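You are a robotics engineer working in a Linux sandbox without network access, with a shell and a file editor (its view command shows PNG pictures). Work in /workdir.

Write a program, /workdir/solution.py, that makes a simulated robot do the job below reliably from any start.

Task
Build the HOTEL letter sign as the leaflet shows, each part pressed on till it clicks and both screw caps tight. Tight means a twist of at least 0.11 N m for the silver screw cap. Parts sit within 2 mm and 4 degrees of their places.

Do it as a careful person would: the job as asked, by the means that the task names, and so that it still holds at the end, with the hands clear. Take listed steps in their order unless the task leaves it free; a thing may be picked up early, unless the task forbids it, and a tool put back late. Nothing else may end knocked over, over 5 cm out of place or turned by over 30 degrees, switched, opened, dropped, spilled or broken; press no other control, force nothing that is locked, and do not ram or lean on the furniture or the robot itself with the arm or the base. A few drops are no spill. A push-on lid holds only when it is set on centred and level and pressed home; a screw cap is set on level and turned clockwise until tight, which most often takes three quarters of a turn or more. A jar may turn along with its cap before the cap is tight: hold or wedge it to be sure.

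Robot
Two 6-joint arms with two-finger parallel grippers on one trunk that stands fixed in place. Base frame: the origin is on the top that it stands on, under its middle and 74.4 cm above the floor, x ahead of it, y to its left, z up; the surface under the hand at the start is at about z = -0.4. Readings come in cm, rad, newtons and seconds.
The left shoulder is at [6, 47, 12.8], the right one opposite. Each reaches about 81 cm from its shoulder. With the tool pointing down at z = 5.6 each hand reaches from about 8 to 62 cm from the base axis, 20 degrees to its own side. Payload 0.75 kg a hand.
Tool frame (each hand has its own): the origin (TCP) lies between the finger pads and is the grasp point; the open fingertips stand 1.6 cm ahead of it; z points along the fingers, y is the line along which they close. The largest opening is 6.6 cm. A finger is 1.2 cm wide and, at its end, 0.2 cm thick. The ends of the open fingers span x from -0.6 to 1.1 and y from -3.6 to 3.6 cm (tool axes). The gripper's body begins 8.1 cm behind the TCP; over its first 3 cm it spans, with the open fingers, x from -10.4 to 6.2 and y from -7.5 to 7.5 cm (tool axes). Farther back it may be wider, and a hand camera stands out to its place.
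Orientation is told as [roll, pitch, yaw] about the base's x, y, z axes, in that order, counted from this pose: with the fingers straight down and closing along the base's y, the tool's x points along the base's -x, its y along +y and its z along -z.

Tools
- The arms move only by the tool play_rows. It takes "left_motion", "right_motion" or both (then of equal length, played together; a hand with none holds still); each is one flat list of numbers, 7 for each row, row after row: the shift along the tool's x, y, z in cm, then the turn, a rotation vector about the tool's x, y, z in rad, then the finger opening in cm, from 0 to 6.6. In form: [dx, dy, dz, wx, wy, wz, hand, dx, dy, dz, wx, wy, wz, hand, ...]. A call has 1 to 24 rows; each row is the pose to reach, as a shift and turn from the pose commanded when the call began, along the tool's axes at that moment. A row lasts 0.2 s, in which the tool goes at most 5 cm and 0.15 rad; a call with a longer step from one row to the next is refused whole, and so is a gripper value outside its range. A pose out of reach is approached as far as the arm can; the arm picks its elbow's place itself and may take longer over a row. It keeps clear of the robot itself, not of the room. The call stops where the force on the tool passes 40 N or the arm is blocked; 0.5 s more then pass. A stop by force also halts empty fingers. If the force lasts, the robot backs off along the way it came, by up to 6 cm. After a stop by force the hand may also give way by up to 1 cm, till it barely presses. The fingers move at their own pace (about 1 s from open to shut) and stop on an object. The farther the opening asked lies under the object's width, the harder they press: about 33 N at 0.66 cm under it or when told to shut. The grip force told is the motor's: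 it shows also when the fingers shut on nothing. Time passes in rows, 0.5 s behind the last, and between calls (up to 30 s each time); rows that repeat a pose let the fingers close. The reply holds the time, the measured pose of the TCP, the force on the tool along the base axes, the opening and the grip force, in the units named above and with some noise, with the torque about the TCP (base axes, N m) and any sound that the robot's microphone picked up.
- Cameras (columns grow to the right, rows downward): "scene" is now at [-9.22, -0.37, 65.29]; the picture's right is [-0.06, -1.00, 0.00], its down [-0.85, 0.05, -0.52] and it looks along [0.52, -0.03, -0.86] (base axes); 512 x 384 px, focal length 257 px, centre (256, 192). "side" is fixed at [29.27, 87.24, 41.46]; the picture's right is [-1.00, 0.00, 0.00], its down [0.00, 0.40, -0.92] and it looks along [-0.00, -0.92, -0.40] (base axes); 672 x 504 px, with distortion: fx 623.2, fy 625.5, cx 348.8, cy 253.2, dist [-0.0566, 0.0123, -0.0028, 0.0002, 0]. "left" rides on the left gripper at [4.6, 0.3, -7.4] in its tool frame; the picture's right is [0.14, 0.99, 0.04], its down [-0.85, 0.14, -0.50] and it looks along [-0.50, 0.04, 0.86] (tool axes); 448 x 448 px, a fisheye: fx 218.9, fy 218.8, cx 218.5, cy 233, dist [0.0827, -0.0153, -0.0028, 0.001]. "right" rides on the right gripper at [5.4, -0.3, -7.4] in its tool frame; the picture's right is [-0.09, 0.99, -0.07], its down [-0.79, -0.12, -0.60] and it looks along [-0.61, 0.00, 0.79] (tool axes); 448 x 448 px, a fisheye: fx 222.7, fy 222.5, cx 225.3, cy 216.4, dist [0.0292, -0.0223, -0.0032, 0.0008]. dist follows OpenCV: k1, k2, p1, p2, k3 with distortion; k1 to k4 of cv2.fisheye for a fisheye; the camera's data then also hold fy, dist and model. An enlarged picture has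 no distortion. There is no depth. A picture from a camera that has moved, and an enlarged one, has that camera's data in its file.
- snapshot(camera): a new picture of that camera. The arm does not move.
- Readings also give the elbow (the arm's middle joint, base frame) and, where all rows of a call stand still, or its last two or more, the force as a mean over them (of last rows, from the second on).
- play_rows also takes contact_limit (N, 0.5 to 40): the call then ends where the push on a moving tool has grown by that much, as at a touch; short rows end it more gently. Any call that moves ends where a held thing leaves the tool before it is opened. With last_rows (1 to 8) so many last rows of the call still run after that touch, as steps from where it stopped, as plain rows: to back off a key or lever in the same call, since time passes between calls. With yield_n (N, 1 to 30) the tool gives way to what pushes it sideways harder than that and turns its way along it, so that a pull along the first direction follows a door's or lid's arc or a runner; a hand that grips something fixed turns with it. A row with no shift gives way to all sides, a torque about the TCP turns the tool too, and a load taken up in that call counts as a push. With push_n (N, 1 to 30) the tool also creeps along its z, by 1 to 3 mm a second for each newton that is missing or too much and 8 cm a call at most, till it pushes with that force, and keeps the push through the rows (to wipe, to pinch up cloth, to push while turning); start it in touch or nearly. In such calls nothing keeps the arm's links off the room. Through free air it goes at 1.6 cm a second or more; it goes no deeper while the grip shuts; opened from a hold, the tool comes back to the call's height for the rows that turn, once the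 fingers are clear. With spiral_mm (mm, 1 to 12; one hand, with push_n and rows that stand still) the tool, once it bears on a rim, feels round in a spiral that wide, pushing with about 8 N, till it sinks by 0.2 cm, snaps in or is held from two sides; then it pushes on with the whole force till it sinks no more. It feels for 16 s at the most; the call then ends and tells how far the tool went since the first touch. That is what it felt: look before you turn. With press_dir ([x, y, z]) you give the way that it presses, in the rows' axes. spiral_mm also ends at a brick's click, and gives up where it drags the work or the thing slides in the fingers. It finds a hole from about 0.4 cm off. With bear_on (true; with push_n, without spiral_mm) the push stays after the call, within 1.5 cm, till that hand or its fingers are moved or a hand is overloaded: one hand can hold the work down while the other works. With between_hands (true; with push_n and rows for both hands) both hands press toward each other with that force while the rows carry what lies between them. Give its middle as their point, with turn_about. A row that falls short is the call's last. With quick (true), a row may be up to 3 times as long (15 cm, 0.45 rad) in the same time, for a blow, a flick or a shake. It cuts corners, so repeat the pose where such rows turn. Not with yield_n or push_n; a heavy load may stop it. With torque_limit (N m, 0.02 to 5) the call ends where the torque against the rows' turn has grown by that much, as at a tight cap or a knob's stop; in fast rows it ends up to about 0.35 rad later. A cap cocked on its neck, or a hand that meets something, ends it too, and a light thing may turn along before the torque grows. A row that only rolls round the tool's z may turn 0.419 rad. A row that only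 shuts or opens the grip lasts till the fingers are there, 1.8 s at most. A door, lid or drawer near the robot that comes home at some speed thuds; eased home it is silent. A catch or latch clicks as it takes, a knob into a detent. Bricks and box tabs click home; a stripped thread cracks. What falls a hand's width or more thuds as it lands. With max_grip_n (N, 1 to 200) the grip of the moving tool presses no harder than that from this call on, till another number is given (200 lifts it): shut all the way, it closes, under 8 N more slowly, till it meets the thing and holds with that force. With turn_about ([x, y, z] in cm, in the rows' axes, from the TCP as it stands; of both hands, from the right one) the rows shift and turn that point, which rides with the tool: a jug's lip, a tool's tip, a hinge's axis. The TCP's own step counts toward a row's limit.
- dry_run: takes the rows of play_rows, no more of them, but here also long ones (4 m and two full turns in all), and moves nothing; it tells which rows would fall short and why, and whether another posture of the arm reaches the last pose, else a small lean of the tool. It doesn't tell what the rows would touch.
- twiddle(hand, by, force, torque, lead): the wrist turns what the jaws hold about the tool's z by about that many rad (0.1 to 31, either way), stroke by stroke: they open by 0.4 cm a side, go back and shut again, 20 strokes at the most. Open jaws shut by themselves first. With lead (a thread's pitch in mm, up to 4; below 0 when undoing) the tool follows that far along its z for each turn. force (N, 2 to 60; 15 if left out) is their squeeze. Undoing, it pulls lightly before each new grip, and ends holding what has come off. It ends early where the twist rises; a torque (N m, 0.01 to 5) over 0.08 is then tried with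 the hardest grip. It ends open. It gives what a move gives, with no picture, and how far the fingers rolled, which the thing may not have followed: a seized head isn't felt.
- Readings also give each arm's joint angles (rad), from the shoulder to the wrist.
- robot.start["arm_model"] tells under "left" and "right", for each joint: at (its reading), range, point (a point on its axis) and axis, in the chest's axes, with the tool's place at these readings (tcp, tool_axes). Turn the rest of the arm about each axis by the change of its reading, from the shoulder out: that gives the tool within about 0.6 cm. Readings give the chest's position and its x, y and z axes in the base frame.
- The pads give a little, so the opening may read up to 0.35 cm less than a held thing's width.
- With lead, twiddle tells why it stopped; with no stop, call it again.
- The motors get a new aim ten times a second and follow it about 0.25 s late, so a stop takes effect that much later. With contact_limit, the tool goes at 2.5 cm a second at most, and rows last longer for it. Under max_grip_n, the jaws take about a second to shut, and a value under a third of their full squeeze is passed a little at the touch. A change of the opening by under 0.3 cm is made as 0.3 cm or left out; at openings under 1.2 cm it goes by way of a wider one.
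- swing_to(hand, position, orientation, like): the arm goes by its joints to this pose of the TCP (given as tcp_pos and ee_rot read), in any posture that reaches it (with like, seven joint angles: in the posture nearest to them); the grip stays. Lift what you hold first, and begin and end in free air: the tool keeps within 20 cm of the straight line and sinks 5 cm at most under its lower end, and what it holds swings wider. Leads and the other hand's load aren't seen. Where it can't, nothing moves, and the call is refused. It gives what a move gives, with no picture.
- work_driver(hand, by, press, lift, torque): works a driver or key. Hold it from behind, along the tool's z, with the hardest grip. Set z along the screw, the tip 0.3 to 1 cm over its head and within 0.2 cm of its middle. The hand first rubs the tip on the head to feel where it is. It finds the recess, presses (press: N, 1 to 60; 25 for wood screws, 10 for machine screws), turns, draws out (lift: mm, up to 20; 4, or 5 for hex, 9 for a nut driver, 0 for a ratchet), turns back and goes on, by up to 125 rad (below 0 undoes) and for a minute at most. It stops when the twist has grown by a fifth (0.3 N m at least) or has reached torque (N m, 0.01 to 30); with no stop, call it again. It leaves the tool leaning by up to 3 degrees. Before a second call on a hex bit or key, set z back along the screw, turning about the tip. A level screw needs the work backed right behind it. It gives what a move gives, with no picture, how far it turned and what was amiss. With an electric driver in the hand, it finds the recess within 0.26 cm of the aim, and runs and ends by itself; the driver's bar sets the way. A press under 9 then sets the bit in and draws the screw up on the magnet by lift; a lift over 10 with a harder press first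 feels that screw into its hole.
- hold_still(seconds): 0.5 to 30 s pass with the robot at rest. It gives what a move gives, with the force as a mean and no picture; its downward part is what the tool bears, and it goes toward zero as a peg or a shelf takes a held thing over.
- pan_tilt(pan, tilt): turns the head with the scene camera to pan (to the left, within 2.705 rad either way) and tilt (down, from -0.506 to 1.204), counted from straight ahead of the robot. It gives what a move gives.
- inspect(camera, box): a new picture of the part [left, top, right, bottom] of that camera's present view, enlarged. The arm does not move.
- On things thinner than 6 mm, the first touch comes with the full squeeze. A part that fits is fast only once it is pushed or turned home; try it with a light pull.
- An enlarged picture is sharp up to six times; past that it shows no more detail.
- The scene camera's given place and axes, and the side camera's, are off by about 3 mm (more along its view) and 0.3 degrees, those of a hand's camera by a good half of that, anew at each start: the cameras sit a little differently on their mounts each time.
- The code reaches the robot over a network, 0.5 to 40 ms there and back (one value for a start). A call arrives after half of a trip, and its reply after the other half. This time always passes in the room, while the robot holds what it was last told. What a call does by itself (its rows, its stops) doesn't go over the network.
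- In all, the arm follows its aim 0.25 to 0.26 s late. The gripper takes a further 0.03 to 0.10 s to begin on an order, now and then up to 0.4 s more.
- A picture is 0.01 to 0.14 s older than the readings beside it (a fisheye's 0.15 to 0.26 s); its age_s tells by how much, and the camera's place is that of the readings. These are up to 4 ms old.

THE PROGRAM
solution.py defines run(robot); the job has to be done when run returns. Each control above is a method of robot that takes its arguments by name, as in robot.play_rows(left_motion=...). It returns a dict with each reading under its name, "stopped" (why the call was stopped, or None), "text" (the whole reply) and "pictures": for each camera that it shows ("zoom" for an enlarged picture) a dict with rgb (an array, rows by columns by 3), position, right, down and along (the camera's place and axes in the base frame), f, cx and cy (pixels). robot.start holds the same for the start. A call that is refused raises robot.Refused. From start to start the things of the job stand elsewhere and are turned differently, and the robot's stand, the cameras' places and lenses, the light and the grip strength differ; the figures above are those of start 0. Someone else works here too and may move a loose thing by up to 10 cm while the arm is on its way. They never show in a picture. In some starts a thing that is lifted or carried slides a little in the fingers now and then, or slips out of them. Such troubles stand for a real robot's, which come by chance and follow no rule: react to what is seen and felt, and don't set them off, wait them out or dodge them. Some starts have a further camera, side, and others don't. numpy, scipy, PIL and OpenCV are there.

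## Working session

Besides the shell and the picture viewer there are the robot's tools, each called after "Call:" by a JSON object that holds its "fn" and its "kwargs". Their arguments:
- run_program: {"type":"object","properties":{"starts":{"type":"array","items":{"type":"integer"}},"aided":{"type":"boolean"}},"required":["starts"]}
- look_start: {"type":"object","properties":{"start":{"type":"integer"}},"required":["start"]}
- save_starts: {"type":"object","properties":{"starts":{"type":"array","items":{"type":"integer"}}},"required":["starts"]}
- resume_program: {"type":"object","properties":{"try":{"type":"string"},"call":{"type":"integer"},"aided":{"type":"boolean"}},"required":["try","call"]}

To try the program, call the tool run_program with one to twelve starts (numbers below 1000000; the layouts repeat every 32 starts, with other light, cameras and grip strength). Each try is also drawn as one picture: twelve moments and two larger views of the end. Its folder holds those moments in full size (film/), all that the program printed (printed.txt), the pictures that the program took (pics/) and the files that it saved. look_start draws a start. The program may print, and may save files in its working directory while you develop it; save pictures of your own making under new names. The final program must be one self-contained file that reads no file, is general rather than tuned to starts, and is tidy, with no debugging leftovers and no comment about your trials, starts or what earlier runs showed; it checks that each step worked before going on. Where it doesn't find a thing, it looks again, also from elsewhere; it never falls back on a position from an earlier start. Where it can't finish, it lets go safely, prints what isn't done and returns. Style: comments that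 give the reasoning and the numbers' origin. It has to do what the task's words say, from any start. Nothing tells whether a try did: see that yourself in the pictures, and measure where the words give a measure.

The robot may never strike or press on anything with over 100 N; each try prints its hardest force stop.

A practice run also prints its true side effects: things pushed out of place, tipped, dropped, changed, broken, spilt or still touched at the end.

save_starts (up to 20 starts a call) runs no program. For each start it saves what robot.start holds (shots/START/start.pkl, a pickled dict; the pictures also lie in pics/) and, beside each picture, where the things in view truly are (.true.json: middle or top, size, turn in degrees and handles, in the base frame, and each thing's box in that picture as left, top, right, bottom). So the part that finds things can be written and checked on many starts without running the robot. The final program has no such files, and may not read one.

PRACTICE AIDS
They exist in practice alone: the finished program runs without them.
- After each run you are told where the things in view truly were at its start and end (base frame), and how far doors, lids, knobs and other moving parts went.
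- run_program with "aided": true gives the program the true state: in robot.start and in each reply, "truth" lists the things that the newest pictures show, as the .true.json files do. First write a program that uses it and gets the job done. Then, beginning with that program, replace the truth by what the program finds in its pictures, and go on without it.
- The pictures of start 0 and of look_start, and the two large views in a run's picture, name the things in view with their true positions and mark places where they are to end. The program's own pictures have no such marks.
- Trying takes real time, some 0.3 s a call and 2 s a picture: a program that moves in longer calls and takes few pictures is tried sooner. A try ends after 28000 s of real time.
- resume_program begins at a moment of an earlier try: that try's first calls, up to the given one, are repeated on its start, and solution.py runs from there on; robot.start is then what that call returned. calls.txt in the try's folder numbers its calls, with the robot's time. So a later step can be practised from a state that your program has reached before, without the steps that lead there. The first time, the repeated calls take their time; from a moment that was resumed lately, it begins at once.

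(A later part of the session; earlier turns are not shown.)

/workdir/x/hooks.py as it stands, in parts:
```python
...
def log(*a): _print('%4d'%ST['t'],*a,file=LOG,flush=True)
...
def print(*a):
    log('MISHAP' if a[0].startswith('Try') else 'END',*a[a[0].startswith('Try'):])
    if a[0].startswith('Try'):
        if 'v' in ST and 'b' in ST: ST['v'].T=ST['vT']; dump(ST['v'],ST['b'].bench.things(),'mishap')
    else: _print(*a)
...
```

Call:
{"fn": "run_program", "kwargs": {"starts": [32,33,35,56]}}

```text
start 32: the program ran to its end; ended at 1506 s after 862 calls; force stops 1, the hardest at 56 N; side effects: none; picture: runs/020_start32/film.png
truly, at the start (base frame, cm): grey light module middle [46.6, 34.3, 1.0], turned -18.0 degrees; grey light module middle [42.9, 20.0, 1.1], turned -127.0 degrees; grey light module middle [44.8, 12.8, 1.0], turned 153.0 degrees; grey light module middle [44.3, 6.9, 1.0], turned -95.0 degrees; grey light module middle [45.4, -1.7, 1.0], turned -111.0 degrees; white letter h block middle [38.3, -3.4, 1.7], turned 92.0 degrees; white letter o block middle [32.5, 23.4, 1.7], turned 166.0 degrees; white letter t block middle [37.3, 38.5, 0.8], turned -76.0 degrees; white letter e block middle [36.1, 5.5, 1.7], turned 102.0 degrees; white letter l block middle [36.2, 14.1, 1.7], turned -54.0 degrees; yellow letter h face middle [37.9, -42.2, 0.5], turned -175.0 degrees; yellow letter o face middle [38.3, -11.6, 0.9], turned -89.0 degrees; yellow letter t face middle [24.0, -34.4, 0.9], turned -59.0 degrees; yellow letter e face middle [28.6, -42.5, 0.5], turned 111.0 degrees; yellow letter l face middle [42.5, -21.4, 0.9], turned 94.0 degrees; red light bar middle [48.6, -16.6, 1.2], turned 91.0 degrees
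truly, at the end (base frame, cm): grey light module middle [26.0, -8.5, 1.8], turned 95.0 degrees; grey light module middle [24.1, 13.7, 1.8], turned 94.0 degrees; grey light module middle [24.8, 6.3, 1.8], turned 95.0 degrees; grey light module middle [26.7, -15.9, 1.8], turned 94.0 degrees; grey light module middle [25.5, -2.9, 1.8], turned 95.0 degrees; white letter h block middle [24.3, 11.9, 2.9], turned -86.0 degrees; white letter o block middle [24.9, 4.5, 2.9], turned -86.0 degrees; white letter t block middle [25.5, -2.9, 2.9], turned -86.0 degrees; white letter e block middle [26.2, -10.3, 2.9], turned -85.0 degrees; white letter l block middle [26.8, -17.7, 2.9], turned -85.0 degrees; yellow letter h face middle [24.3, 11.9, 4.1], turned -86.0 degrees; yellow letter o face middle [24.9, 4.5, 4.1], turned -86.0 degrees; yellow letter t face middle [25.5, -2.9, 4.1], turned -86.0 degrees; yellow letter e face middle [26.2, -10.3, 4.1], turned -85.0 degrees; yellow letter l face middle [26.8, -17.7, 4.1], turned -86.0 degrees; red light bar middle [19.7, -3.4, 1.9], turned -85.0 degrees
The sign is built.

start 33: the program ran to its end; ended at 4050 s after 2550 calls; force stops 0; side effects: the hand isn't clear of light bar; picture: runs/020_start33/film.png
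truly, at the start (base frame, cm): grey light module middle [50.1, 25.4, 1.0], turned 109.0 degrees; grey light module middle [41.7, 15.7, 1.0], turned -76.0 degrees; grey light module middle [46.6, 7.0, 1.0], turned -76.0 degrees; grey light module middle [47.0, 13.5, 1.0], turned -95.0 degrees; grey light module middle [49.9, -8.5, 1.0], turned -135.0 degrees; white letter h block middle [40.9, 2.6, 1.7], turned -53.0 degrees; white letter o block middle [41.4, -6.1, 1.7], turned -73.0 degrees; white letter t block middle [43.6, 30.6, 1.7], turned 82.0 degrees; white letter e block middle [37.0, 22.4, 1.7], turned 176.0 degrees; white letter l block middle [40.5, 9.2, 1.7], turned -95.0 degrees; yellow letter h face middle [38.0, -15.2, 0.9], turned 9.0 degrees; yellow letter o face middle [44.9, -39.7, 0.9], turned -69.0 degrees; yellow letter t face middle [42.3, -31.2, 0.9], turned 108.0 degrees; yellow letter e face middle [41.6, -24.4, 0.9], turned 102.0 degrees; yellow letter l face middle [25.5, -39.8, 0.9], turned -62.0 degrees; red light bar middle [51.2, -21.4, 1.0], turned -94.0 degrees
truly, at the end (base frame, cm): grey light module middle [28.3, -12.4, 1.8], turned -89.0 degrees; grey light module middle [28.5, -19.9, 1.8], turned 91.0 degrees; grey light module middle [27.9, 10.1, 1.8], turned 91.0 degrees; grey light module middle [28.2, -6.7, 1.8], turned -89.0 degrees; grey light module middle [28.1, 2.6, 1.8], turned -90.0 degrees; white letter h block middle [27.9, 8.3, 2.9], turned 90.0 degrees; white letter o block middle [28.1, 0.8, 2.9], turned -89.0 degrees; white letter t block middle [28.2, -6.7, 2.9], turned -89.0 degrees; white letter e block middle [28.4, -14.2, 2.9], turned -89.0 degrees; white letter l block middle [28.5, -21.7,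 2.9], turned -88.0 degrees; yellow letter h face middle [27.9, 8.3, 4.2], turned 90.0 degrees; yellow letter o face middle [28.1, 0.8, 4.2], turned -89.0 degrees; yellow letter t face middle [28.2, -6.7, 4.2], turned -89.0 degrees; yellow letter e face middle [28.4, -14.2, 4.2], turned -89.0 degrees; yellow letter l face middle [28.5, -21.7, 4.2], turned -89.0 degrees; red light bar middle [15.3, -1.2, 0.4], turned -77.0 degrees
Not done: bar 1, cap 1, cap 2

start 35: the program ran to its end; ended at 1483 s after 893 calls; force stops 1, the hardest at 44 N; side effects: none; picture: runs/020_start35/film.png
truly, at the start (base frame, cm): grey light module middle [51.7, 33.0, 0.8], turned -18.0 degrees; grey light module middle [50.9, 20.5, 0.8], turned 17.0 degrees; grey light module middle [50.6, 13.9, 0.8], turned 136.0 degrees; grey light module middle [48.6, 6.7, 0.8], turned 91.0 degrees; grey light module middle [49.7, 3.0, 0.8], turned -156.0 degrees; white letter h block middle [40.1, 27.5, 1.4], turned 98.0 degrees; white letter o block middle [40.2, 9.4, 1.4], turned -108.0 degrees; white letter t block middle [34.9, 36.6, 1.4], turned -64.0 degrees; white letter e block middle [42.5, 19.0, 1.4], turned -98.0 degrees; white letter l block middle [39.4, 1.4, 1.4], turned 84.0 degrees; yellow letter h face middle [36.1, -32.3, 0.6], turned 67.0 degrees; yellow letter o face middle [39.7, -6.0, 0.6], turned -110.0 degrees; yellow letter t face middle [38.4, -22.2, 0.6], turned 132.0 degrees; yellow letter e face middle [22.8, -36.0, 0.6], turned -51.0 degrees; yellow letter l face middle [40.0, -13.4, 0.6], turned -97.0 degrees; red light bar middle [47.6, -9.4, 0.7], turned -87.0 degrees
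truly, at the end (base frame, cm): grey light module middle [28.7, 10.2, 1.5], turned -93.0 degrees; grey light module middle [28.4, 1.0, 1.5], turned 87.0 degrees; grey light module middle [28.0, -12.0, 1.5], turned -92.0 degrees; grey light module middle [28.9, 17.6, 1.5], turned -92.0 degrees; grey light module middle [28.2, -4.6, 1.5], turned -92.0 degrees; white letter h block middle [28.9, 15.8, 2.5], turned 87.0 degrees; white letter o block middle [28.6, 8.4, 2.5], turned -93.0 degrees; white letter t block middle [28.4, 1.0, 2.5], turned -94.0 degrees; white letter e block middle [28.2, -6.4, 2.5], turned -92.0 degrees; white letter l block middle [27.9, -13.8, 2.5], turned -92.0 degrees; yellow letter h face middle [28.9, 15.8, 3.8], turned -92.0 degrees; yellow letter o face middle [28.6, 8.4, 3.8], turned 86.0 degrees; yellow letter t face middle [28.4, 1.0, 3.8], turned -94.0 degrees; yellow letter e face middle [28.2, -6.4, 3.8], turned -92.0 degrees; yellow letter l face middle [27.9, -13.8, 3.8], turned -92.0 degrees; red light bar middle [22.5, 1.2, 1.6], turned 88.0 degrees
The sign is built.

start 56: the program ran to its end; ended at 1140 s after 727 calls; force stops 0; side effects: none; picture: runs/020_start56/film.png
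truly, at the start (base frame, cm): grey light module middle [51.0, 22.0, 0.6], turned -68.0 degrees; grey light module middle [51.1, 18.6, 0.6], turned 116.0 degrees; grey light module middle [49.0, 11.2, 0.6], turned -151.0 degrees; grey light module middle [51.7, 4.8, 0.6], turned 167.0 degrees; grey light module middle [51.1, -3.4, 0.6], turned 177.0 degrees; white letter h block middle [42.4, 20.2, 1.2], turned 95.0 degrees; white letter o block middle [36.6, 31.2, 1.2], turned -116.0 degrees; white letter t block middle [42.9, -5.0, 1.2], turned -77.0 degrees; white letter e block middle [44.3, 4.0, 1.2], turned -111.0 degrees; white letter l block middle [42.3, 12.3, 1.2], turned 103.0 degrees; yellow letter h face middle [46.8, -38.6, 0.4], turned 145.0 degrees; yellow letter o face middle [42.4, -13.1, 0.4], turned -105.0 degrees; yellow letter t face middle [44.9, -19.7, 0.4], turned 94.0 degrees; yellow letter e face middle [35.5, -43.4, 0.0], turned 89.0 degrees; yellow letter l face middle [32.6, -33.2, 0.4], turned -73.0 degrees; red light bar middle [51.8, -19.7, 0.5], turned 98.0 degrees
truly, at the end (base frame, cm): grey light module middle [30.0, 4.7, 1.2], turned 92.0 degrees; grey light module middle [29.6, 12.0, 1.2], turned -87.0 degrees; grey light module middle [30.5, -4.4, 1.2], turned -87.0 degrees; grey light module middle [30.8, -9.9, 1.2], turned -87.0 degrees; grey light module middle [31.2, -17.2, 1.2], turned 93.0 degrees; white letter h block middle [29.7, 10.2, 2.3], turned 92.0 degrees; white letter o block middle [30.1, 2.9, 2.3], turned -88.0 degrees; white letter t block middle [30.5, -4.4, 2.3], turned -86.0 degrees; white letter e block middle [30.9, -11.7, 2.3], turned -87.0 degrees; white letter l block middle [31.3, -19.0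, 2.3], turned -87.0 degrees; yellow letter h face middle [30.4, 10.4, 4.0], turned -86.0 degrees; yellow letter o face middle [30.1, 2.9, 3.6], turned -88.0 degrees; yellow letter t face middle [30.5, -4.4, 3.6], turned -86.0 degrees; yellow letter e face middle [30.9, -11.7, 3.6], turned -87.0 degrees; yellow letter l face middle [31.3, -19.0, 3.6], turned -87.0 degrees; red light bar middle [51.8, -19.7, 0.5], turned 98.0 degrees
Not done: face 1, bar 1, cap 1, cap 2
```

```bash
cd /workdir; for s in 32 35 56; do echo == $s; ./lg 020_start$s 'MISHAP|HEARD [^s]|END|Trace' | cut -c1-150; done; echo == 33; ./lg 020_start33 'MISHAP|HEARD [^s]|END|Trace|MOVE bar' | cut -c1-150 | head -30
```

```text
== 32
 343 MISHAP stopped in row 4 (right hand): the force on the tool passed its limit at 56 N (the readings are from after the stop); the commanded pose i
 597 MISHAP the fingers didn't get the part
 955 MISHAP the fingers didn't get the part
1505 END The sign is built.
== 35
 486 MISHAP the fingers didn't get the part
 921 MISHAP the part isn't where it was
1033 HEARD None stopped in row 4 (left hand): the force on the tool passed its limit at 44 N (the readings are from after the stop); the commanded pos
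1033 MISHAP stopped in row 4 (left hand): the force on the tool passed its limit at 44 N (the readings are from after the stop); the commanded pose is
1041 MISHAP the part has to come out again
1482 END The sign is built.
== 56
 829 MISHAP the part isn't where it was
 989 MISHAP the part isn't in its seat
1001 MISHAP the part isn't in its seat
1008 MISHAP the part has to come out again
1074 MISHAP the part isn't in its seat
1081 MISHAP the part has to come out again
1118 MISHAP the part isn't in its seat
1130 MISHAP the part isn't in its seat
1137 MISHAP the part has to come out again
1137 END Not done: face 1 bar 1 cap 1 cap 2
== 33
 418 MISHAP the fingers didn't get the part
 434 MISHAP the part isn't where it was
 455 MISHAP the part isn't where it was
 475 MISHAP the part isn't where it was
 495 MISHAP the part isn't where it was
 981 MISHAP the part has just been moved
1176 MOVE bar right [50.69 -22.24 1.03] -> [34 0 8.55] stage lean 10 46 w 1.63 cost 6.4 wall 1179
1230 MOVE bar right [12.72 -1.83 .45] -> [22.05 -7.81 1.88] seat lean 0 0 w 1.15 cost 2.8 wall 1219
1301 MOVE bar left [22.05 -7.81 1.88] -> [15.09 -2.32 .45] stage lean 10 10 w 1.15 cost 1.3 wall 1286
1333 MOVE bar left [15.05 -2.18 .45] -> [14.01 9.2 .45] stage lean 0 0 w 1.15 cost .6 wall 1308
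1351 MOVE bar left [13.95 9.14 .45] -> [15.09 -2.32 .45] stage lean 0 0 w 1.15 cost .6 wall 1321
1369 MOVE bar left [15.07 -2.3 .45] -> [14.01 9.2 .45] stage lean 0 0 w 1.15 cost .6 wall 1334
1387 MOVE bar left [13.92 9.39 .45] -> [15.09 -2.32 .45] stage lean 0 0 w 1.15 cost .6 wall 1346
1405 MOVE bar left [15.14 -2.23 .45] -> [14.01 9.2 .45] stage lean 0 0 w 1.15 cost .6 wall 1360
1423 MOVE bar left [13.93 9.34 .45] -> [15.09 -2.32 .45] stage lean 0 0 w 1.15 cost .6 wall 1373
1440 MOVE bar left [15.11 -2.35 .45] -> [14.01 9.2 .45] stage lean 0 0 w 1.15 cost .6 wall 1386
1459 MOVE bar left [13.98 9.3 .45] -> [15.09 -2.32 .45] stage lean 0 0 w 1.15 cost .6 wall 1400
1477 MOVE bar left [15.08 -2.21 .45] -> [14.01 9.2 .45] stage lean 0 0 w 1.15 cost .6 wall 1416
1495 MOVE bar left [13.96 9.4 .45] -> [15.09 -2.32 .45] stage lean 0 0 w 1.15 cost .6 wall 1430
1513 MOVE bar left [15.09 -2.24 .45] -> [14.01 9.2 .45] stage lean 0 0 w 1.15 cost .6 wall 1444
1535 MOVE bar left [14 9.27 .45] -> [15.09 -2.32 .45] stage lean 0 0 w 1.15 cost .6 wall 1460
1553 MOVE bar left [15.02 -2.24 .45] -> [14.01 9.2 .45] stage lean 0 0 w 1.15 cost .6 wall 1474
1572 MOVE bar left [14.07 9.3 .45] -> [15.09 -2.32 .45] stage lean 0 0 w 1.15 cost .6 wall 1488
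1590 MOVE bar left [15.03 -2.37 .45] -> [14.01 9.2 .45] stage lean 0 0 w 1.15 cost .6 wall 1501
1608 MOVE bar left [14.03 9.27 .45] -> [15.09 -2.32 .45] stage lean 0 0 w 1.15 cost .6 wall 1515
1626 MOVE bar left [15.05 -2.33 .45] -> [14.01 9.2 .45] stage lean 0 0 w 1.15 cost .6 wall 1528
1644 MOVE bar left [13.96 9.31 .45] -> [15.09 -2.32 .45] stage lean 0 0 w 1.15 cost .6 wall 1542
1662 MOVE bar left [15.08 -2.32 .45] -> [14.01 9.2 .45] stage lean 0 0 w 1.15 cost .6 wall 1556
1680 MOVE bar left [14.02 9.23 .45] -> [15.09 -2.32 .45] stage lean 0 0 w 1.15 cost .6 wall 1570
1698 MOVE bar left [15.04 -2.18 .45] -> [14.01 9.2 .45] stage lean 0 0 w 1.15 cost .6 wall 1583
```

View /workdir/runs/020_start32/film.png

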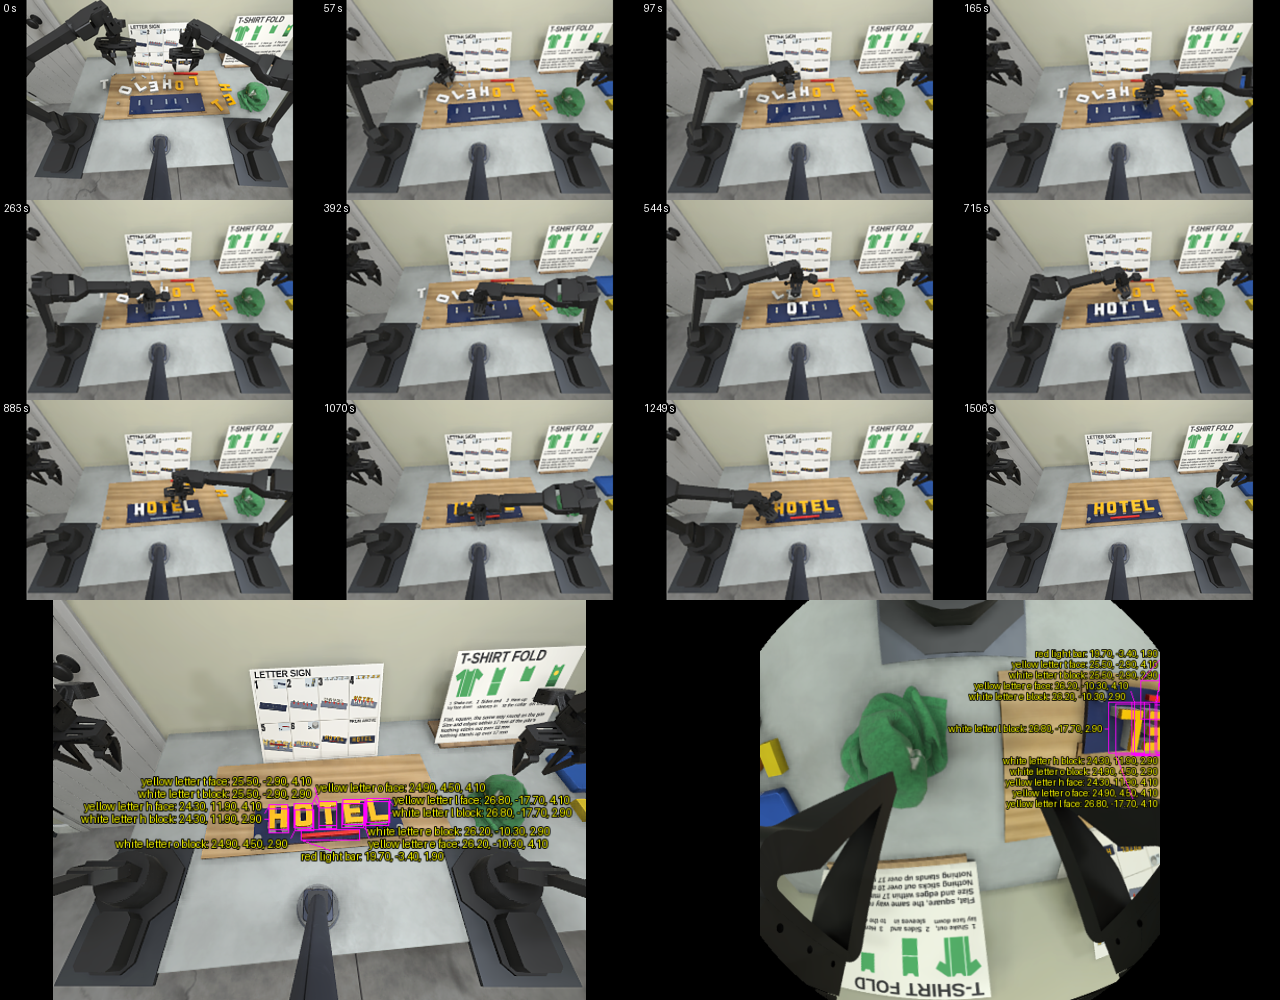

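```bash
cd /workdir && cat > seg <<'EOF'
#!/bin/bash
# seg RUN t0 t1 [regex]
/workdir/lg $1 "${4:-.}" | awk -v a=$2 -v b=$3 '$1>=a && $1<=b' | cut -c1-${W:-135}
EOF
chmod +x seg; ./seg 020_start32 300 365; echo; ./seg 020_start32 580 606;  echo; ./seg 020_start32 940 965; echo; ./seg 020_start35 1015 1100
```

```text
 312 #35 look .84/872 [-.08 -.09 -.08] part .99 [-.43 .09 .02 -0 -0 -0] [1 0 0 .28]
 318 #36 look .83/635 [.04 .07 -.02] took True .96 w 1.01 miss [.02 .06 .03]
 322 #37 look .94/547 [.07 -0 -.01] hold .91 [.01 -.01 -.06 .01 -.01 -0] w 1.01
 324 #38 look .93/426 [.02 -.03 0] hold .90 [-.03 -.01 .07 0 -0 .01] w 1.01
 329 lower [-.02 -.02 .42 -0 0 0] [-.04 -.01 .09 0 .01 -0] [-1 -2.5 8.1]
 333 #39 look .93/539 [-.01 0 0] STANDS .97 [.06 -.05 0 -.01 0 -0]
 338 lower [-2.9 -2.2 12.7]
 339 push 18 [26.09 -8.18 2.46] [1.1 2.7 17.2]
 340 push 24 [26.09 -8.18 2.41] [1.2 2.1 23.4]
 342 push 29 [26.09 -8.19 2.41] [2.6 1.7 28.3]
 343 HEARD snap stopped in row 4 (right hand): the force on the tool passed its limit at 56 N (the readings are from after the stop); t
 343 MISHAP stopped in row 4 (right hand): the force on the tool passed its limit at 56 N (the readings are from after the stop); the c
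 350 #40 SURVEY missing [] scale .946 [24.4 -2.85 1.48]
 350 MOVE module right [45.24 -1.43 1.05] -> [22.46 -1.4 2.52] stage lean 20 50 w 3.79 cost 5.2 wall 386
 360 #41 look .89/1051 [-.22 .12 -.04] part .91 [.02 -.03 -0 -0 -0 -.01] [.85 -1 0 0]

 585 #64 look .90/924 [.05 .03 .01] part .97 [.08 .03 0 0 -0 0] 
 597 #65 look .84/692 [-0 .09 -.01] took None .98 w .00 miss [1.11 -.39 1.19]
 597 MISHAP the fingers didn't get the part

 944 #104 look .98/116 [-.01 -.03 -.02] part .92 [.1 -.01 .09 .01 .02 -0] 
 955 #105 look .99/78 [0 .01 -0] took None .89 w .00 miss [.36 -.11 .58]
 955 MISHAP the fingers didn't get the part
 963 #106 SURVEY missing [] scale .946 [24.38 -2.82 1.45]
 963 MOVE face H right [37.67 -41.65 .64] -> [37.88 1.38 .93] stage lean 2 10 w 5.30 cost 2.9 wall 1020

1015 push 29 [22.88 1.36 2.95] [-3.4 .1 27]
1016 push 33 [22.89 1.35 2.94] [-2.1 -3.4 36.2]
1017 push 0 [22.48 1.48 2.98] [-.1 1.1 -.4]
1020 #110 look .79/494 [.11 -.04 .02] STANDS .98 [.02 .06 .28 .1 0 .01]
1026 lower [-2.1 6.7 11.9]
1028 push 18 [22.38 1.23 2.95] [-2.1 -2.1 18.5]
1029 push 24 [22.38 1.23 2.94] [-2.4 .4 24.7]
1030 push 29 [22.4 1.23 2.94] [-2.9 -3 31.6]
1032 push 33 [22.41 1.22 2.93] [-3.2 -2.2 33.6]
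1033 HEARD None stopped in row 4 (left hand): the force on the tool passed its limit at 44 N (the readings are from after the stop); th
1033 MISHAP stopped in row 4 (left hand): the force on the tool passed its limit at 44 N (the readings are from after the stop); the co
1041 #111 SURVEY missing [] scale .942 [26.94 1.14 1.5]
1041 MISHAP the part has to come out again
1041 #112 SURVEY missing [] scale .942 [26.94 1.14 1.5]
1041 MOVE bar right [22.5 2 2.04] -> [22.42 1.25 1.86] seat lean 1 0 w 1.13 cost 2.8 wall 1040
1050 #113 look .85/932 [.1 -.03 -.03] part .99 [.02 -.06 .01 .01 -.11 .01] 
1063 #114 look .84/580 [.03 .09 .11] took True .97 w 1.03 miss [.04 .12 .29]
1065 #115 look .85/621 [-.13 -.06 -.13] hold .99 [.02 0 -0 -0 -.01 -0] w 1.03
1068 #116 look .79/573 [.04 -.01 -.03] hold .95 [.16 -0 -0 -0 -.02 0] w 1.03
1076 lower [.34 -.44 .7 -.02 -.13 0] [.33 -.51 .4 -.02 -.13 0] [-2 -3 10.4]
1079 push 2 [-.1 -.6 .12 -.04 -.11 -0] [22.34 3.04 2.06] [2.8 -1.4 9.9]
1080 push 2 [-.12 -.6 .13 -.04 -.11 -.01] [22.34 3.04 2.06] [2 -4 11.9]
1082 push 2 [-.05 -.18 -.09 -.02 -.11 -.01] [22.41 3.46 1.9] [3.6 -.4 8.2]
1083 push 2 [-.04 -.2 -.14 -.01 -.11 -.01] [22.42 3.44 1.85] [1 -2.5 11.8]
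1085 push 2 [-.04 -.18 -.13 -.01 -.11 -.01] [22.42 3.46 1.86] [-.8 -12.9 9.6]
1087 HEARD snap None [-2.5 -8.2 10]
1087 lower [-.01 -.16 .02 -.02 -.11 -0] [.02 -.19 -.17 -.03 -.11 -.01] [-2.5 -8.2 10]
1090 MOVE cap left [16.7 19.32 .33] -> [23.07 21.72 2.2] seat lean 0 0 w 2.07 cost .1 wall 1082
1099 #117 look .92/781 [.04 .07 -.02] part .59 [-.02 -.03 -0 0 -0 0] 
```

```bash
cd /workdir && ./seg 020_start56 935 1137; ./seg 020_start33 400 530
```

```text
 938 #105 look .94/467 [.03 .04 .14] hold .98 [-0 .01 .04 -.02 -0 -0] w 5.13
 943 lower [.3 -4.1 8.3]
 947 MOVE face H left [10.83 10.52 .16] -> [28.98 9.5 4] seat lean 0 0 w 5.19 cost .1 wall 934
 956 #106 look .92/665 [-.03 .06 -.04] part .91 [.04 .01 .01 0 0 -0] 
 968 #107 look .90/553 [.03 -.02 .04] took True .96 w 5.13 miss [.05 -.06 -.06]
 971 #108 look .90/752 [.01 -.13 -.05] hold .91 [.01 .01 .02 .01 0 0] w 5.13
 974 #109 look .92/639 [-.02 -.03 -.04] hold .96 [-0 0 -0 -0 0 -0] w 5.13
 981 lower [-.01 .03 .62 0 0 0] [.08 .02 .42 -0 0 -0] [-1.4 2.8 11.8]
 985 push 0 [.09 -.47 .16 -.02 .01 -0] [28.61 9.38 3.97] [-3.1 1 7.5]
 989 #110 look .82/802 [.06 -.01 .01] STANDS .98 [-.07 -.59 .43 .05 -.08 0]
 989 MISHAP the part isn't in its seat
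 995 #111 SURVEY missing [] scale .927 [28.55 -5.02 1.51]
1001 #112 look .89/813 [-.01 -0 .01] STANDS .94 [-.1 -.58 .4 .05 -.06 0]
1001 MISHAP the part isn't in its seat
1008 #113 SURVEY missing [] scale .927 [28.55 -5.02 1.52]
1008 MISHAP the part has to come out again
1008 #114 SURVEY missing [] scale .927 [28.56 -5.02 1.51]
1008 MOVE face H left [28.68 9.62 4.04] -> [28.98 9.5 4.01] seat lean 7 0 w 5.19 cost .2 wall 996
1016 #115 look .88/1143 [-.03 -.04 0] part .98 [-.33 -.08 .46 -.03 .02 -.01] 
1016 #115 look .88/1143 [-.03 -.04 0] took False .56/0.98 w 6.61 miss [.01 .36 4.52]
1016 MOVE face H left [28.35 9.54 4.5] -> [28.98 9.5 4.01] seat lean 7 0 w 5.19 cost .2 wall 1000
1018 #116 look .88/1173 [.02 -.03 .01] part .93 [-.02 .01 .01 0 0 0] 
1025 #117 look .84/959 [.02 0 -.03] took True .95 w 5.13 miss [-.05 .11 -.19]
1027 #118 look .90/763 [.01 -.02 .01] hold .95 [.03 .01 .04 -.01 0 -0] w 5.13
1030 #119 look .90/653 [-.02 -.06 -.03] hold .97 [-0 0 -0 -0 0 -0] w 5.13
1035 lower [-.07 -.03 .55 -0 0 -0] [-.01 -.01 .42 -0 0 -0] [-2.8 2.8 12.7]
1039 push 0 [.26 -.34 .28 -.01 .01 -0] [28.62 9.2 4.01] [-1.8 .1 13.2]
1042 #120 look .91/681 [-.01 -.02 -0] hold .96 [-0 -0 -.17 .01 -0 .01] w 5.13
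1051 lower [-0 -0 .61 0 -0 -0] [-.05 -.02 .46 -0 0 -0] [-1.8 3.1 10]
1055 push 0 [.38 -.49 .25 -.02 0 -0] [28.48 9.07 3.81] [-3.7 2 13.9]
1059 #121 look .84/837 [-.07 -.05 -0] STANDS .62 [-0 .06 -.57 .09 -.04 -.02]
1066 lower [-1.9 .9 15.6]
1067 push 18 [29.04 9.14 4.96] [-1.1 -3 17.8]
1068 push 24 [29.05 9.14 4.96] [-1.3 -3.4 24.6]
1070 push 29 [29.05 9.15 4.95] [1.5 -4.8 31.1]
1071 push 33 [29.05 9.16 4.94] [-1 -3.4 34.7]
1072 push 0 [28.89 9.07 4.98] [-1.4 1.3 -.1]
1074 #122 look .84/734 [.05 .04 -.03] STANDS .95 [.29 -.48 .44 -.02 -0 0]
1074 MISHAP the part isn't in its seat
1081 #123 SURVEY missing [] scale .927 [28.57 -5.01 1.52]
1081 MISHAP the part has to come out again
1081 #124 SURVEY missing [] scale .927 [28.58 -5.01 1.51]
1081 MOVE face H left [28.98 9.41 3.79] -> [29.01 9.5 4.01] seat lean 3 0 w 5.19 cost .8 wall 1078
1089 #125 look .90/1114 [.01 .01 .08] part .87 [-.51 -.21 .82 .04 .05 .01] 
1089 #125 look .90/1114 [.01 .01 .08] took False .46/0.87 w 6.61 miss [.63 .33 4.31]
1089 MOVE face H left [28.46 9.2 4.61] -> [29.01 9.5 4.01] seat lean 2 0 w 5.19 cost .2 wall 1082
1091 #126 look .91/1106 [0 0 -.14] part .93 [.01 -.02 -.02 -.01 0 0] 
1099 #127 look .89/896 [.01 -.07 .07] took True .92 w 5.13 miss [.04 .09 -.13]
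1100 #128 look .90/765 [.02 -.03 -.04] hold .96 [-.05 .01 .03 -.01 -.01 0] w 5.13
1103 #129 look .91/646 [-.05 -.03 -.02] hold .96 [-.01 0 0 -0 0 -0] w 5.13
1110 lower [-.06 .02 .5 0 0 -0] [-.05 .07 .43 -0 .01 -0] [-3.2 4.1 10.3]
1114 push 0 [-.21 .61 .23 -.01 0 .02] [29.59 9.73 4.01] [1.3 .9 9.8]
1118 #130 look .92/779 [.07 -0 -.03] STANDS .59 [-.18 -.16 .51 -.04 .01 .02]
1118 MISHAP the part isn't in its seat
1125 #131 SURVEY missing [] scale .927 [28.53 -5.03 1.52]
1130 #132 look .90/867 [-.02 .02 .05] STANDS .63 [-.18 -.15 .52 -.04 .02 .02]
1130 MISHAP the part isn't in its seat
1137 #133 SURVEY missing [] scale .927 [28.53 -5.03 1.52]
1137 MISHAP the part has to come out again
1137 #134 SURVEY missing [] scale .927 [28.54 -5.02 1.51]
1137 END Not done: face 1 bar 1 cap 1 cap 2
 407 #44 look .92/733 [-.23 .02 -.04] part .79 [-.01 -0 -0 -0 -0 -.03] [.54 -1 -1 0]
 418 #45 look .89/490 [.16 -.07 -.02] took None .81 w 1.06 miss [-.24 -.29 -.19]
 418 MISHAP the fingers didn't get the part
 425 #46 SURVEY missing [] scale .957 [26.65 -7.72 1.5]
 425 MOVE module left [46.66 12.15 1.05] -> [28.77 -4.23 2.08] stage lean 3 20 w 1.29 cost 7.1 wall 470
 434 #47 look .90/663 [-.13 -.05 -.03] part .25 [-.3 .03 -.02 .02 -.31 -.03] [.52 -1 -1 0]
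 434 #47 look .90/663 [-.13 -.05 -.03] took None .42/0.39 w 6.53 miss [-.42 .07 5.04]
 434 MISHAP the part isn't where it was
 443 #48 SURVEY missing [] scale .957 [26.65 -7.73 1.51]
 443 MOVE module left [16.98 17.91 .56] -> [23.3 10.62 2.08] stage lean 19 0 w 1.29 cost 7.0 wall 491
 455 #49 look .87/833 [.01 .12 .02] part .37 [-.05 -.12 -.06 -.12 .3 -.04] [0 0 -.82 -1]
 455 #49 look .87/833 [.01 .12 .02] took None .37/0.44 w 6.53 miss [-1.31 -.58 4.71]
 455 MISHAP the part isn't where it was
 461 #50 SURVEY missing [] scale .957 [26.65 -7.73 1.51]
 461 MOVE module left [47.3 12.31 1.04] -> [47.8 34.59 .21] stage lean 10 10 w 1.29 cost 7.0 wall 511
 475 #51 look .91/696 [-.1 -.06 -.06] part .13 [-.55 -.05 -.02 -0 -0 -.07] [.39 -1 0 0]
 475 #51 look .91/696 [-.1 -.06 -.06] took None .30/0.39 w 6.53 miss [-.92 -.11 4.74]
 475 MISHAP the part isn't where it was
 483 #52 SURVEY missing [] scale .957 [26.65 -7.73 1.51]
 483 MOVE module left [16.98 17.99 .56] -> [23.3 10.62 2.08] stage lean 19 0 w 1.29 cost 7.0 wall 534
 495 #53 look .87/834 [-0 .09 .02] part .49 [-.01 -.12 .09 -.09 .02 -.04] [0 0 -.23 -1]
 495 #53 look .87/834 [-0 .09 .02] took None .36/0.49 w 6.53 miss [-1.32 -.6 4.72]
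 495 MISHAP the part isn't where it was
 501 #54 SURVEY missing [] scale .957 [26.65 -7.73 1.51]
 501 MOVE module left [46.19 12.05 2.38] -> [24.57 4.03 2.08] stage lean 40 50 w 1.29 cost 11.0 wall 555
 516 #55 look .88/784 [-0 -.06 .04] part .86 [.02 -.02 -.02 0 0 .09] [.75 0 0 -1]
 526 #56 look .90/283 [-.04 .02 -.06] took True .87 w 1.25 miss [0 .16 -.15]
```

```bash
cd /workdir && cat > st.py <<'EOF'
#!/usr/bin/env python3
# st.py RUNGLOB : one line per seating move
import sys,glob,re,numpy as np
num=lambda s:[float(x) for x in s.split()]
for d in sorted(sum([glob.glob('/workdir/runs/'+a+'*') for a in sys.argv[1:] if a[0].isdigit()],[])):
    kinds=[a for a in sys.argv[1:] if not a[0].isdigit()]
    out=[];cur=None
    for l in open(d+'/log.txt'):
        w=l.split(); br=re.findall(r'\[([-0-9. e]+)\]',l)
        if len(w)<2: continue
        if w[1]=='MOVE':
            cur=[w[2][:2]+(w[3] if len(w[3])==1 else '')+('<' if ' left ' in l else '>')]
            if not kinds or w[2] in kinds: out.append(cur)
        elif cur is None: continue
        elif w[1]=='lower' and len(br)==3: cur.append('v%d'%(100*num(br[1])[2]))
        elif w[1]=='push' and len(br)==3: o=num(br[0]); cur.append('s%d/%d'%(100*o[2],100*np.hypot(*o[:2])))
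        elif 'STANDS' in l: cur.append('h%d'%(100*num(br[1])[2]))
        elif 'HEARD' in l: cur.append('%s%d'%({'snap':'*'}.get(w[2],w[2]),num(br[-1])[2]))
        elif 'MISHAP' in l: cur.append('!')
    print(d.split('/')[-1],' | '.join(' '.join(c) for c in out))
EOF
chmod +x st.py; ./st.py 020 | cut -c1-900; ./lg 020_start32 'TWIST' | cut -c1-100; ./lg 020_start35 'TWIST' | cut -c1-100; ./seg 020_start32 570 610 MOVE;  ./seg 020_start32 930 970 MOVE; ./crop 020_start33 44 45 47 55 020_start32 65 105
```

```text
020_start32 mo< v27 *9 s15/9 | mo< | mo< | mo> v15 h1 *12 | mo< | mo< v25 s24/4 v64 s0/9 h-1 *12 | mo< | mo> v9 h0 *0 ! | mo> | mo> v46 s-3/3 h1 *16 | blT< v15 h22 *25 | blO< v37 h16 *21 | blH< v35 h17 *18 | blE> ! | blL< | blL> v32 h12 *31 | blE< | blE> v85 v8 h10 *17 | faT> v8 h15 *17 | faO> v35 s9/1 h14 *23 | faE> v24 h9 *18 | faL> v11 h17 *32 | faH> ! | faH> | faH< v16 h12 *22 | ba> v68 s27/59 s23/55 s23/55 s22/54 v23 h24 *17 | ca< v68 s32/2 h14 h10 h-1 h-4 h-14 h2 | ca< | ca> v59 s27/6 h5 h0 h12 h0 h-5 h0
020_start33 mo< | mo> v43 s11/4 h-6 *23 | mo< | mo< | mo< v18 h1 *25 | mo> | mo< | mo< v32 s30/3 v62 *11 s13/7 | mo< | mo> v18 h-6 *18 | mo< ! | mo< ! | mo< ! | mo< ! | mo< ! | mo< | mo< | mo> | mo> v22 h-5 *18 | blO> v35 h10 *23 | blH< v27 h13 *24 | blT< | blT> v13 h11 *17 | blL< | blL> v26 h18 *35 | blE< | blE> v14 h3 *25 | faO> v13 h11 *17 | faT> ! | faT> v8 h27 *22 | faE> v4 h2 *18 | faL> v8 h11 *36 | faH> | faH< v11 h11 *17 | ba> | ba> v42 s14/72 s13/71 s10/45 s5/15 s1/12 v-14 h-16 h19 h-25 | ba< | ba< | ba< | ba< | ba< | ba< | ba< | ba< | ba< | ba< | ba< | ba< | ba< | ba< | ba< | ba< | ba< | ba< | ba< | ba< | ba< | ba< | ba< | ba< | ba< | ba< | ba< | ba< | ba< | ba< | ba< | ba< | ba< | ba< | ba< | ba< | ba< | ba< | ba< | ba< | ba< | ba< | ba< | ba<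 | ba< | ba< | ba< | ba< | ba< | ba< | ba< | ba< | ba< | ba< | ba< | ba< | ba< | ba< | ba< | ba< | ba< | ba< | ba< | ba< | ba< | ba< | b
020_start35 mo< v17 h5 *21 | mo< v12 h12 *18 | mo< v10 h11 *18 | mo< | mo> v16 h-1 *11 | mo> | mo> v11 h0 *25 | blH< v12 h14 *18 | blO< v23 h15 *22 | blT< v88 v11 h20 *18 | blL> ! | blE< v83 v14 h16 *28 | blL> v18 h13 *27 | faT> v38 s6/2 h11 *24 | faE> v6 h10 *21 | faL> v11 h11 *29 | faO> | faO< v34 s4/10 h16 *19 | faH> | faH< v45 s1/8 h13 *14 | ba> ! | ba> v13 s-5/99 s-7/99 s-8/98 s-13/57 s-16/46 s-16/15 v-19 h-28 h28 None0 ! ! | ba> v40 s12/60 s13/61 s-9/18 s-14/20 s-13/18 *10 v-17 | ca< v59 s25/6 h21 h3 h1 h-4 h-6 h-9 | ca< | ca> v53 s-8/12 h0 h5 h13 h6 h-3
020_start56 mo< | mo< v54 s37/32 v20 h-2 *17 | mo< v8 h2 *18 | mo> | mo> v14 h2 *26 | mo< | mo> v13 h-2 *17 | mo< | mo< | mo> v14 h-10 *17 | blO< v13 h13 *18 | blT> v35 h19 *16 | blH< v14 h14 *25 | blE< | blE> v12 h13 *21 | blL< | blL> v10 h18 *26 | faT> v43 s7/6 h20 *23 | faO> v36 s4/7 h15 *23 | faL> v8 h18 *35 | faH> | faE> ! | faE> | faE> v10 h9 *16 | faH> | faH> | faH< v42 s16/47 h43 ! h40 ! ! | faH< | faH< v42 s28/42 v46 s25/62 h-56 h44 ! ! | faH< | faH< v43 s23/64 h51 ! h52 ! !
1126 TWIST [.08 -.02 -.02 .02 -.01 0 0 .04 .05 .05 .05 .03] w 1.99
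1158 TWIST [.08 .12 .09 .11 .1 .04 .09 .04 .06 .04 .05 .08] w 1.96
1193 TWIST [.09 .1 .07 .08 .05 .09 .07 .06 .07 .08 .05 .08] w 1.99
1228 TWIST [.08 .03 .11 .05 .11 .05 .07 .05 .08 .07 .06 .07] w 1.96
1258 TWIST [.09 .07 .08 .09 .12 .08 .09 .09 .08 .06 .03 .05] w 1.99
1280 TWIST [.05 .05 .09 -.06 -.03 .02 -.01 -.01 .05 .17 .33 .17] w 1.96
1350 TWIST [-.04 .02 .02 -.03 .02 -.04 .03 .04 .01 .02 .08 .02] w 1.96
1382 TWIST [.02 .02 .06 .07 .07 .07 .03 .1 .04 .06 .04 .1] w 1.99
1414 TWIST [.06 .05 -.03 .03 .1 .1 .1 .11 .05 .07 .02 .08] w 1.96
1444 TWIST [.04 .04 .03 .03 .1 .07 .01 .03 .07 .07 .06 .04] w 1.96
1477 TWIST [.09 .08 .04 .1 .1 .02 .07 .06 .06 .02 .07 .05] w 1.99
1499 TWIST [.05 .07 0 -.05 -.06 -.03 0 -.04 .04 .14 .24 .28] w 1.99
1132 TWIST [-.01 -.03 .03 .01 -.01 .06 .07 .05 .08 .03 .06 .08] w 1.96
1167 TWIST [.05 .09 .1 .11 .04 .01 .08 .11 .11 .12 .11 .06] w 1.98
1197 TWIST [.06 .05 .04 .07 .06 .04 .11 .07 .03 .11 .1 .07] w 1.96
1227 TWIST [.05 .13 .07 .08 .02 .04 .09 .1 .07 .02 .08 .09] w 1.96
1259 TWIST [.09 .05 .09 .14 .06 .09 .08 .12 .18 .18 .27 .18] w 1.96
1275 TWIST [.12 .18 .18 .27 .18 .03 -.02 -.06 -.07 .03 .03 .24] w 1.96
1354 TWIST [0 .01 .02 .01 -.04 -.04 .09 .01 .05 .08 .06 .07] w 1.96
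1386 TWIST [.08 .05 .11 .07 .07 .04 .05 .05 .07 .06 .08 .06] w 1.96
1419 TWIST [.1 .05 .03 .12 .06 .1 .07 .07 .08 .11 .09 .07] w 1.98
1453 TWIST [.04 .09 .06 .04 .07 .08 .11 .08 .04 .09 .05 .06] w 1.93
1477 TWIST [0 -.04 -.05 -.05 .02 .02 .03 .06 .04 .09 .27 .25] w 1.98
 575 MOVE block E right [36.05 5.64 1.52] -> [26.35 -10.1 2.52] seat lean 10 10 w 4.73 cost 2.7 wall 603
 607 MOVE block L left [36.22 14.22 1.52] -> [11.45 1.74 .7] stage lean 0 0 w 1.80 cost 4.6 wall 648
 939 MOVE face H right [37.7 -41.59 .65] -> [37.88 1.38 .93] stage lean 2 10 w 5.30 cost 2.9 wall 991
 963 MOVE face H right [37.67 -41.65 .64] -> [37.88 1.38 .93] stage lean 2 10 w 5.30 cost 2.9 wall 1020
```

View /workdir/v/a.png

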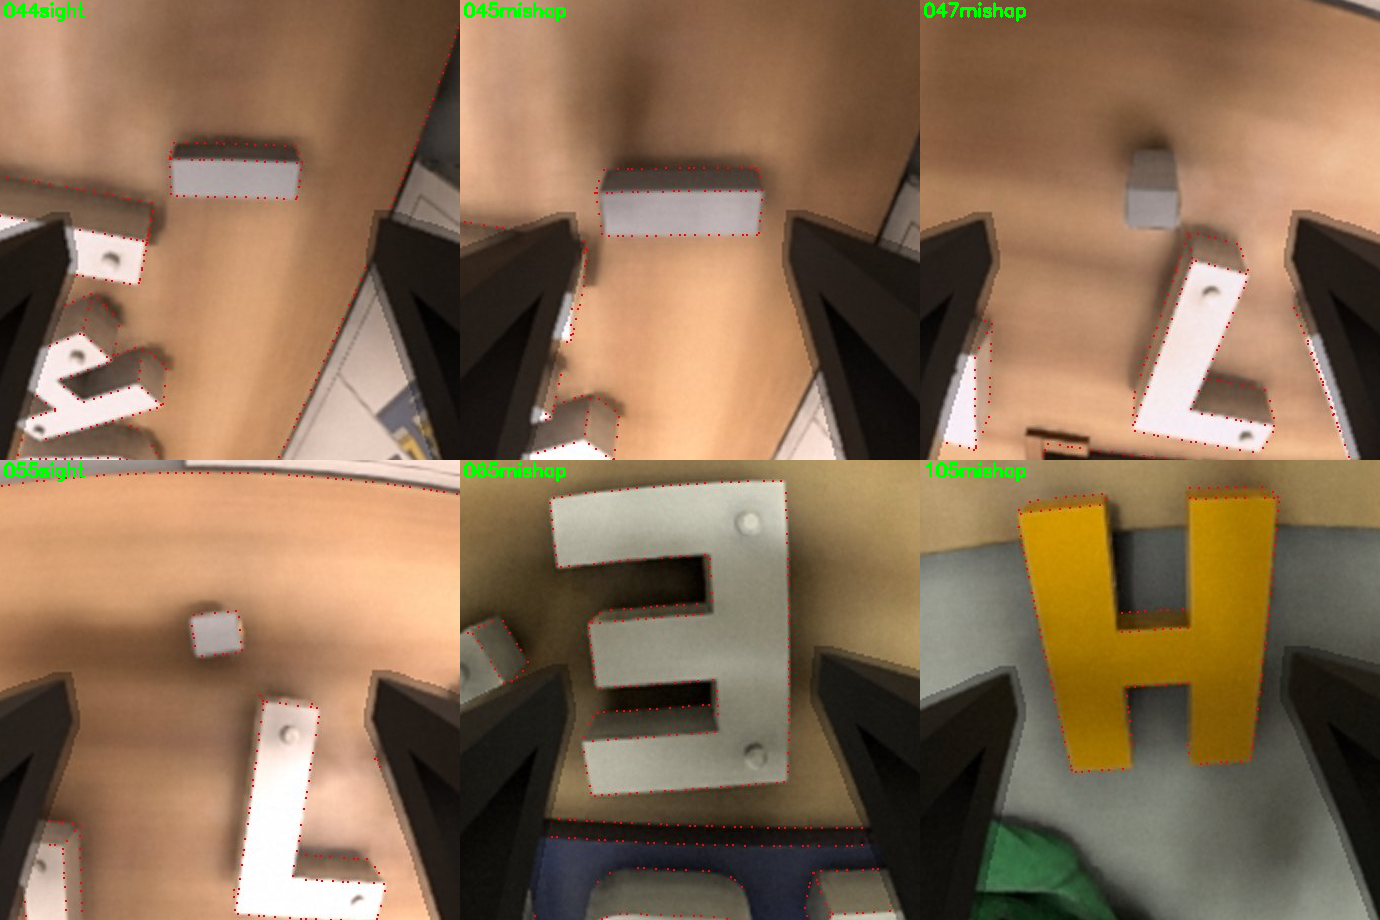

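```bash
cd /workdir && ./seg 020_start32 1035 1095; ./seg 020_start35 925 1014; ./seg 020_start33 1176 1301 'MOVE|hold|HAND|STANDS|lower|push 33|push 29'
```

```text
1039 #115 look .99/158 [-.18 -.08 -.17] part .96 [.06 -.01 -0 -0 0 -0] 
1048 #116 look .99/89 [.08 -.04 -.05] took True .95 w 1.04 miss [-.16 -.14 -.04]
1055 #117 look .92/818 [-.02 -0 .01] hold .96 [.18 -.02 0 -0 -.03 -0] w 1.04
1057 #118 look .91/713 [-.06 -.09 -.1] hold .97 [.06 .01 -.01 0 -.01 0] w 1.04
1064 lower [-.31 .66 .82 .02 .13 -0] [-.28 .54 .68 .02 .13 -0] [-1.8 -2.7 12.3]
1066 push 2 [.05 .59 .27 .03 .11 -.01] [19.66 -1.33 2.03] [4.7 2 8.7]
1068 push 1 [.05 .55 .23 .02 .11 -.01] [19.65 -1.29 2] [3.6 -3.1 8.8]
1069 push 1 [.05 .55 .23 .02 .11 -.01] [19.65 -1.29 2] [2.5 -6.8 8.9]
1071 push 1 [.06 .54 .22 .02 .11 -.01] [19.65 -1.28 1.99] [.9 -11 13.2]
1074 lower [.06 .56 .26 .03 .11 -.01] [.05 .55 .23 .03 .1 -.01] [-1.1 -4 10.4]
1078 #119 look .90/678 [.04 -.02 -.04] STANDS .96 [.02 .01 .24 .02 -0 0]
1083 lower [-.2 -1.2 8]
1085 HEARD snap None [1.9 1.9 17.9]
1085 push 18 [19.84 -3.26 2.62] [1.9 1.9 17.9]
1086 push 0 [19.8 -3.38 2.6] [.1 -.4 -.1]
1087 MOVE cap left [19.49 30.19 1.13] -> [18.31 17.33 2.16] seat lean 0 0 w 2.08 cost .1 wall 1127
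1095 #120 look .84/258 [.11 -.08 .12] part .73 [-.03 -.06 -0 0 0 -0] 
 928 #101 SURVEY missing [] scale .942 [26.92 1.16 1.5]
 928 MOVE bar right [42.11 -8.59 1.04] -> [42 0 8.48] stage lean 10 46 w 1.60 cost 4.0 wall 927
 935 #102 look .98/536 [-.03 -.01 -.01] part .87 [.04 .03 -0 -0 -0 -0] 
 943 #103 look .97/272 [.01 .01 -.02] took True .90 w 1.50 miss [-.13 -.03 -0]
 947 #104 look .86/869 [-.02 .02 .01] hold .87 [-.13 -.03 .03 -.01 0 0] w 1.50
 970 #106 look .96/37 [-.01 0 -.02] HANDED .95 w 1.01 [-.1 0 -.01 0 -.01 0]
 974 #107 look .78/618 [-.13 -.02 -.09] hold .92 [-.02 -.03 -.02 -.01 -.01 -0] w 1.01
 979 #108 look .71/501 [.02 .04 -.05] hold .97 [-.14 -0 -.02 -0 .01 0] w 1.01
 988 lower [.39 .65 .87 .02 -.13 -0] [.34 .71 .13 .03 -.13 -0] [.3 2.2 6.5]
 990 push 3 [-.12 .99 -.05 .05 -.1 .01] [22.32 .45 1.62] [3.7 -.5 4.9]
 992 push 1 [-.12 .99 -.07 .05 -.1 .01] [22.32 .44 1.61] [2.9 3 11.4]
 993 push 1 [-.12 .98 -.08 .04 -.1 .01] [22.32 .43 1.6] [5 2.7 11.1]
 995 push 1 [-.12 .56 -.13 .02 -.1 .01] [22.31 .01 1.59] [2.7 1.3 6]
 996 push 1 [-.15 .44 -.16 .02 -.1 .01] [22.28 -.11 1.57] [2.4 5.9 7.6]
 998 push 1 [-.13 .09 -.16 0 -.1 .01] [22.3 -.46 1.6] [2.6 3.6 4.5]
1000 lower [-.11 .07 -.16 0 -.1 .01] [-.1 .06 -.19 0 -.1 .01] [-1.4 2.7 10.2]
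1004 #109 look .78/555 [.02 -.05 .04] STANDS .90 [-.03 .04 -.29 .03 -0 .01]
1011 lower [-2.7 5.7 14.3]
1012 push 18 [22.87 1.35 2.96] [-1.5 -.8 17.8]
1014 push 24 [22.88 1.35 2.95] [-.5 -1.2 24.9]
1176 MOVE bar right [50.69 -22.24 1.03] -> [34 0 8.55] stage lean 10 46 w 1.63 cost 6.4 wall 1179
1197 #134 look .84/247 [.1 .01 -.14] hold .88 [-.09 .02 -0 .04 .01 .01] w 1.52
1218 #136 look .88/992 [.05 -.03 -.05] HANDED .88 w 1.06 [.05 0 -.05 0 0 0]
1222 #137 look .91/404 [.08 -.02 .01] hold .89 [-.13 -.02 .02 -.02 -0 -0] w 1.06
1227 lower [-1.2 4.3 3.8]
1230 MOVE bar right [12.72 -1.83 .45] -> [22.05 -7.81 1.88] seat lean 0 0 w 1.15 cost 2.8 wall 1219
1249 #140 look .95/728 [-.15 .04 -.09] hold .91 [.01 .02 .01 .02 -.01 -.01] w 1.06
1254 #141 look .93/613 [.04 -.01 -.07] hold .99 [-.08 -.06 .01 -.03 .01 .01] w 1.06
1261 lower [-.26 .62 .8 .02 .13 0] [-.31 .67 .42 .03 .13 0] [-1.1 -2.4 10.4]
1272 lower [.11 -.1 -0 .01 .11 -.01] [.06 -.03 -.14 .01 .1 -.01] [-.3 -4.1 10.1]
1276 #142 look .93/548 [0 -.02 .03] STANDS .90 [.05 -0 -.16 -.02 0 -.02]
1280 lower [-1.7 -6.4 12]
1284 push 29 [22.04 -7.91 2.68] [1.3 -1.1 30.5]
1286 push 33 [22.05 -7.91 2.68] [1.6 .2 37.3]
1289 #143 look .90/487 [.04 -.01 -.02] STANDS .90 [.01 -0 .19 .03 -0 -.02]
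1294 lower [-2.2 -4.6 8.6]
1298 push 29 [22.05 -7.99 2.67] [.7 -1 32.4]
1299 push 33 [22.05 -8 2.67] [.2 -1.5 35.2]
1301 #144 look .91/493 [.01 -0 .01] STANDS .90 [.03 -0 -.25 -.02 -0 -.02]
1301 MOVE bar left [22.05 -7.81 1.88] -> [15.09 -2.32 .45] stage lean 10 10 w 1.15 cost 1.3 wall 1286
```

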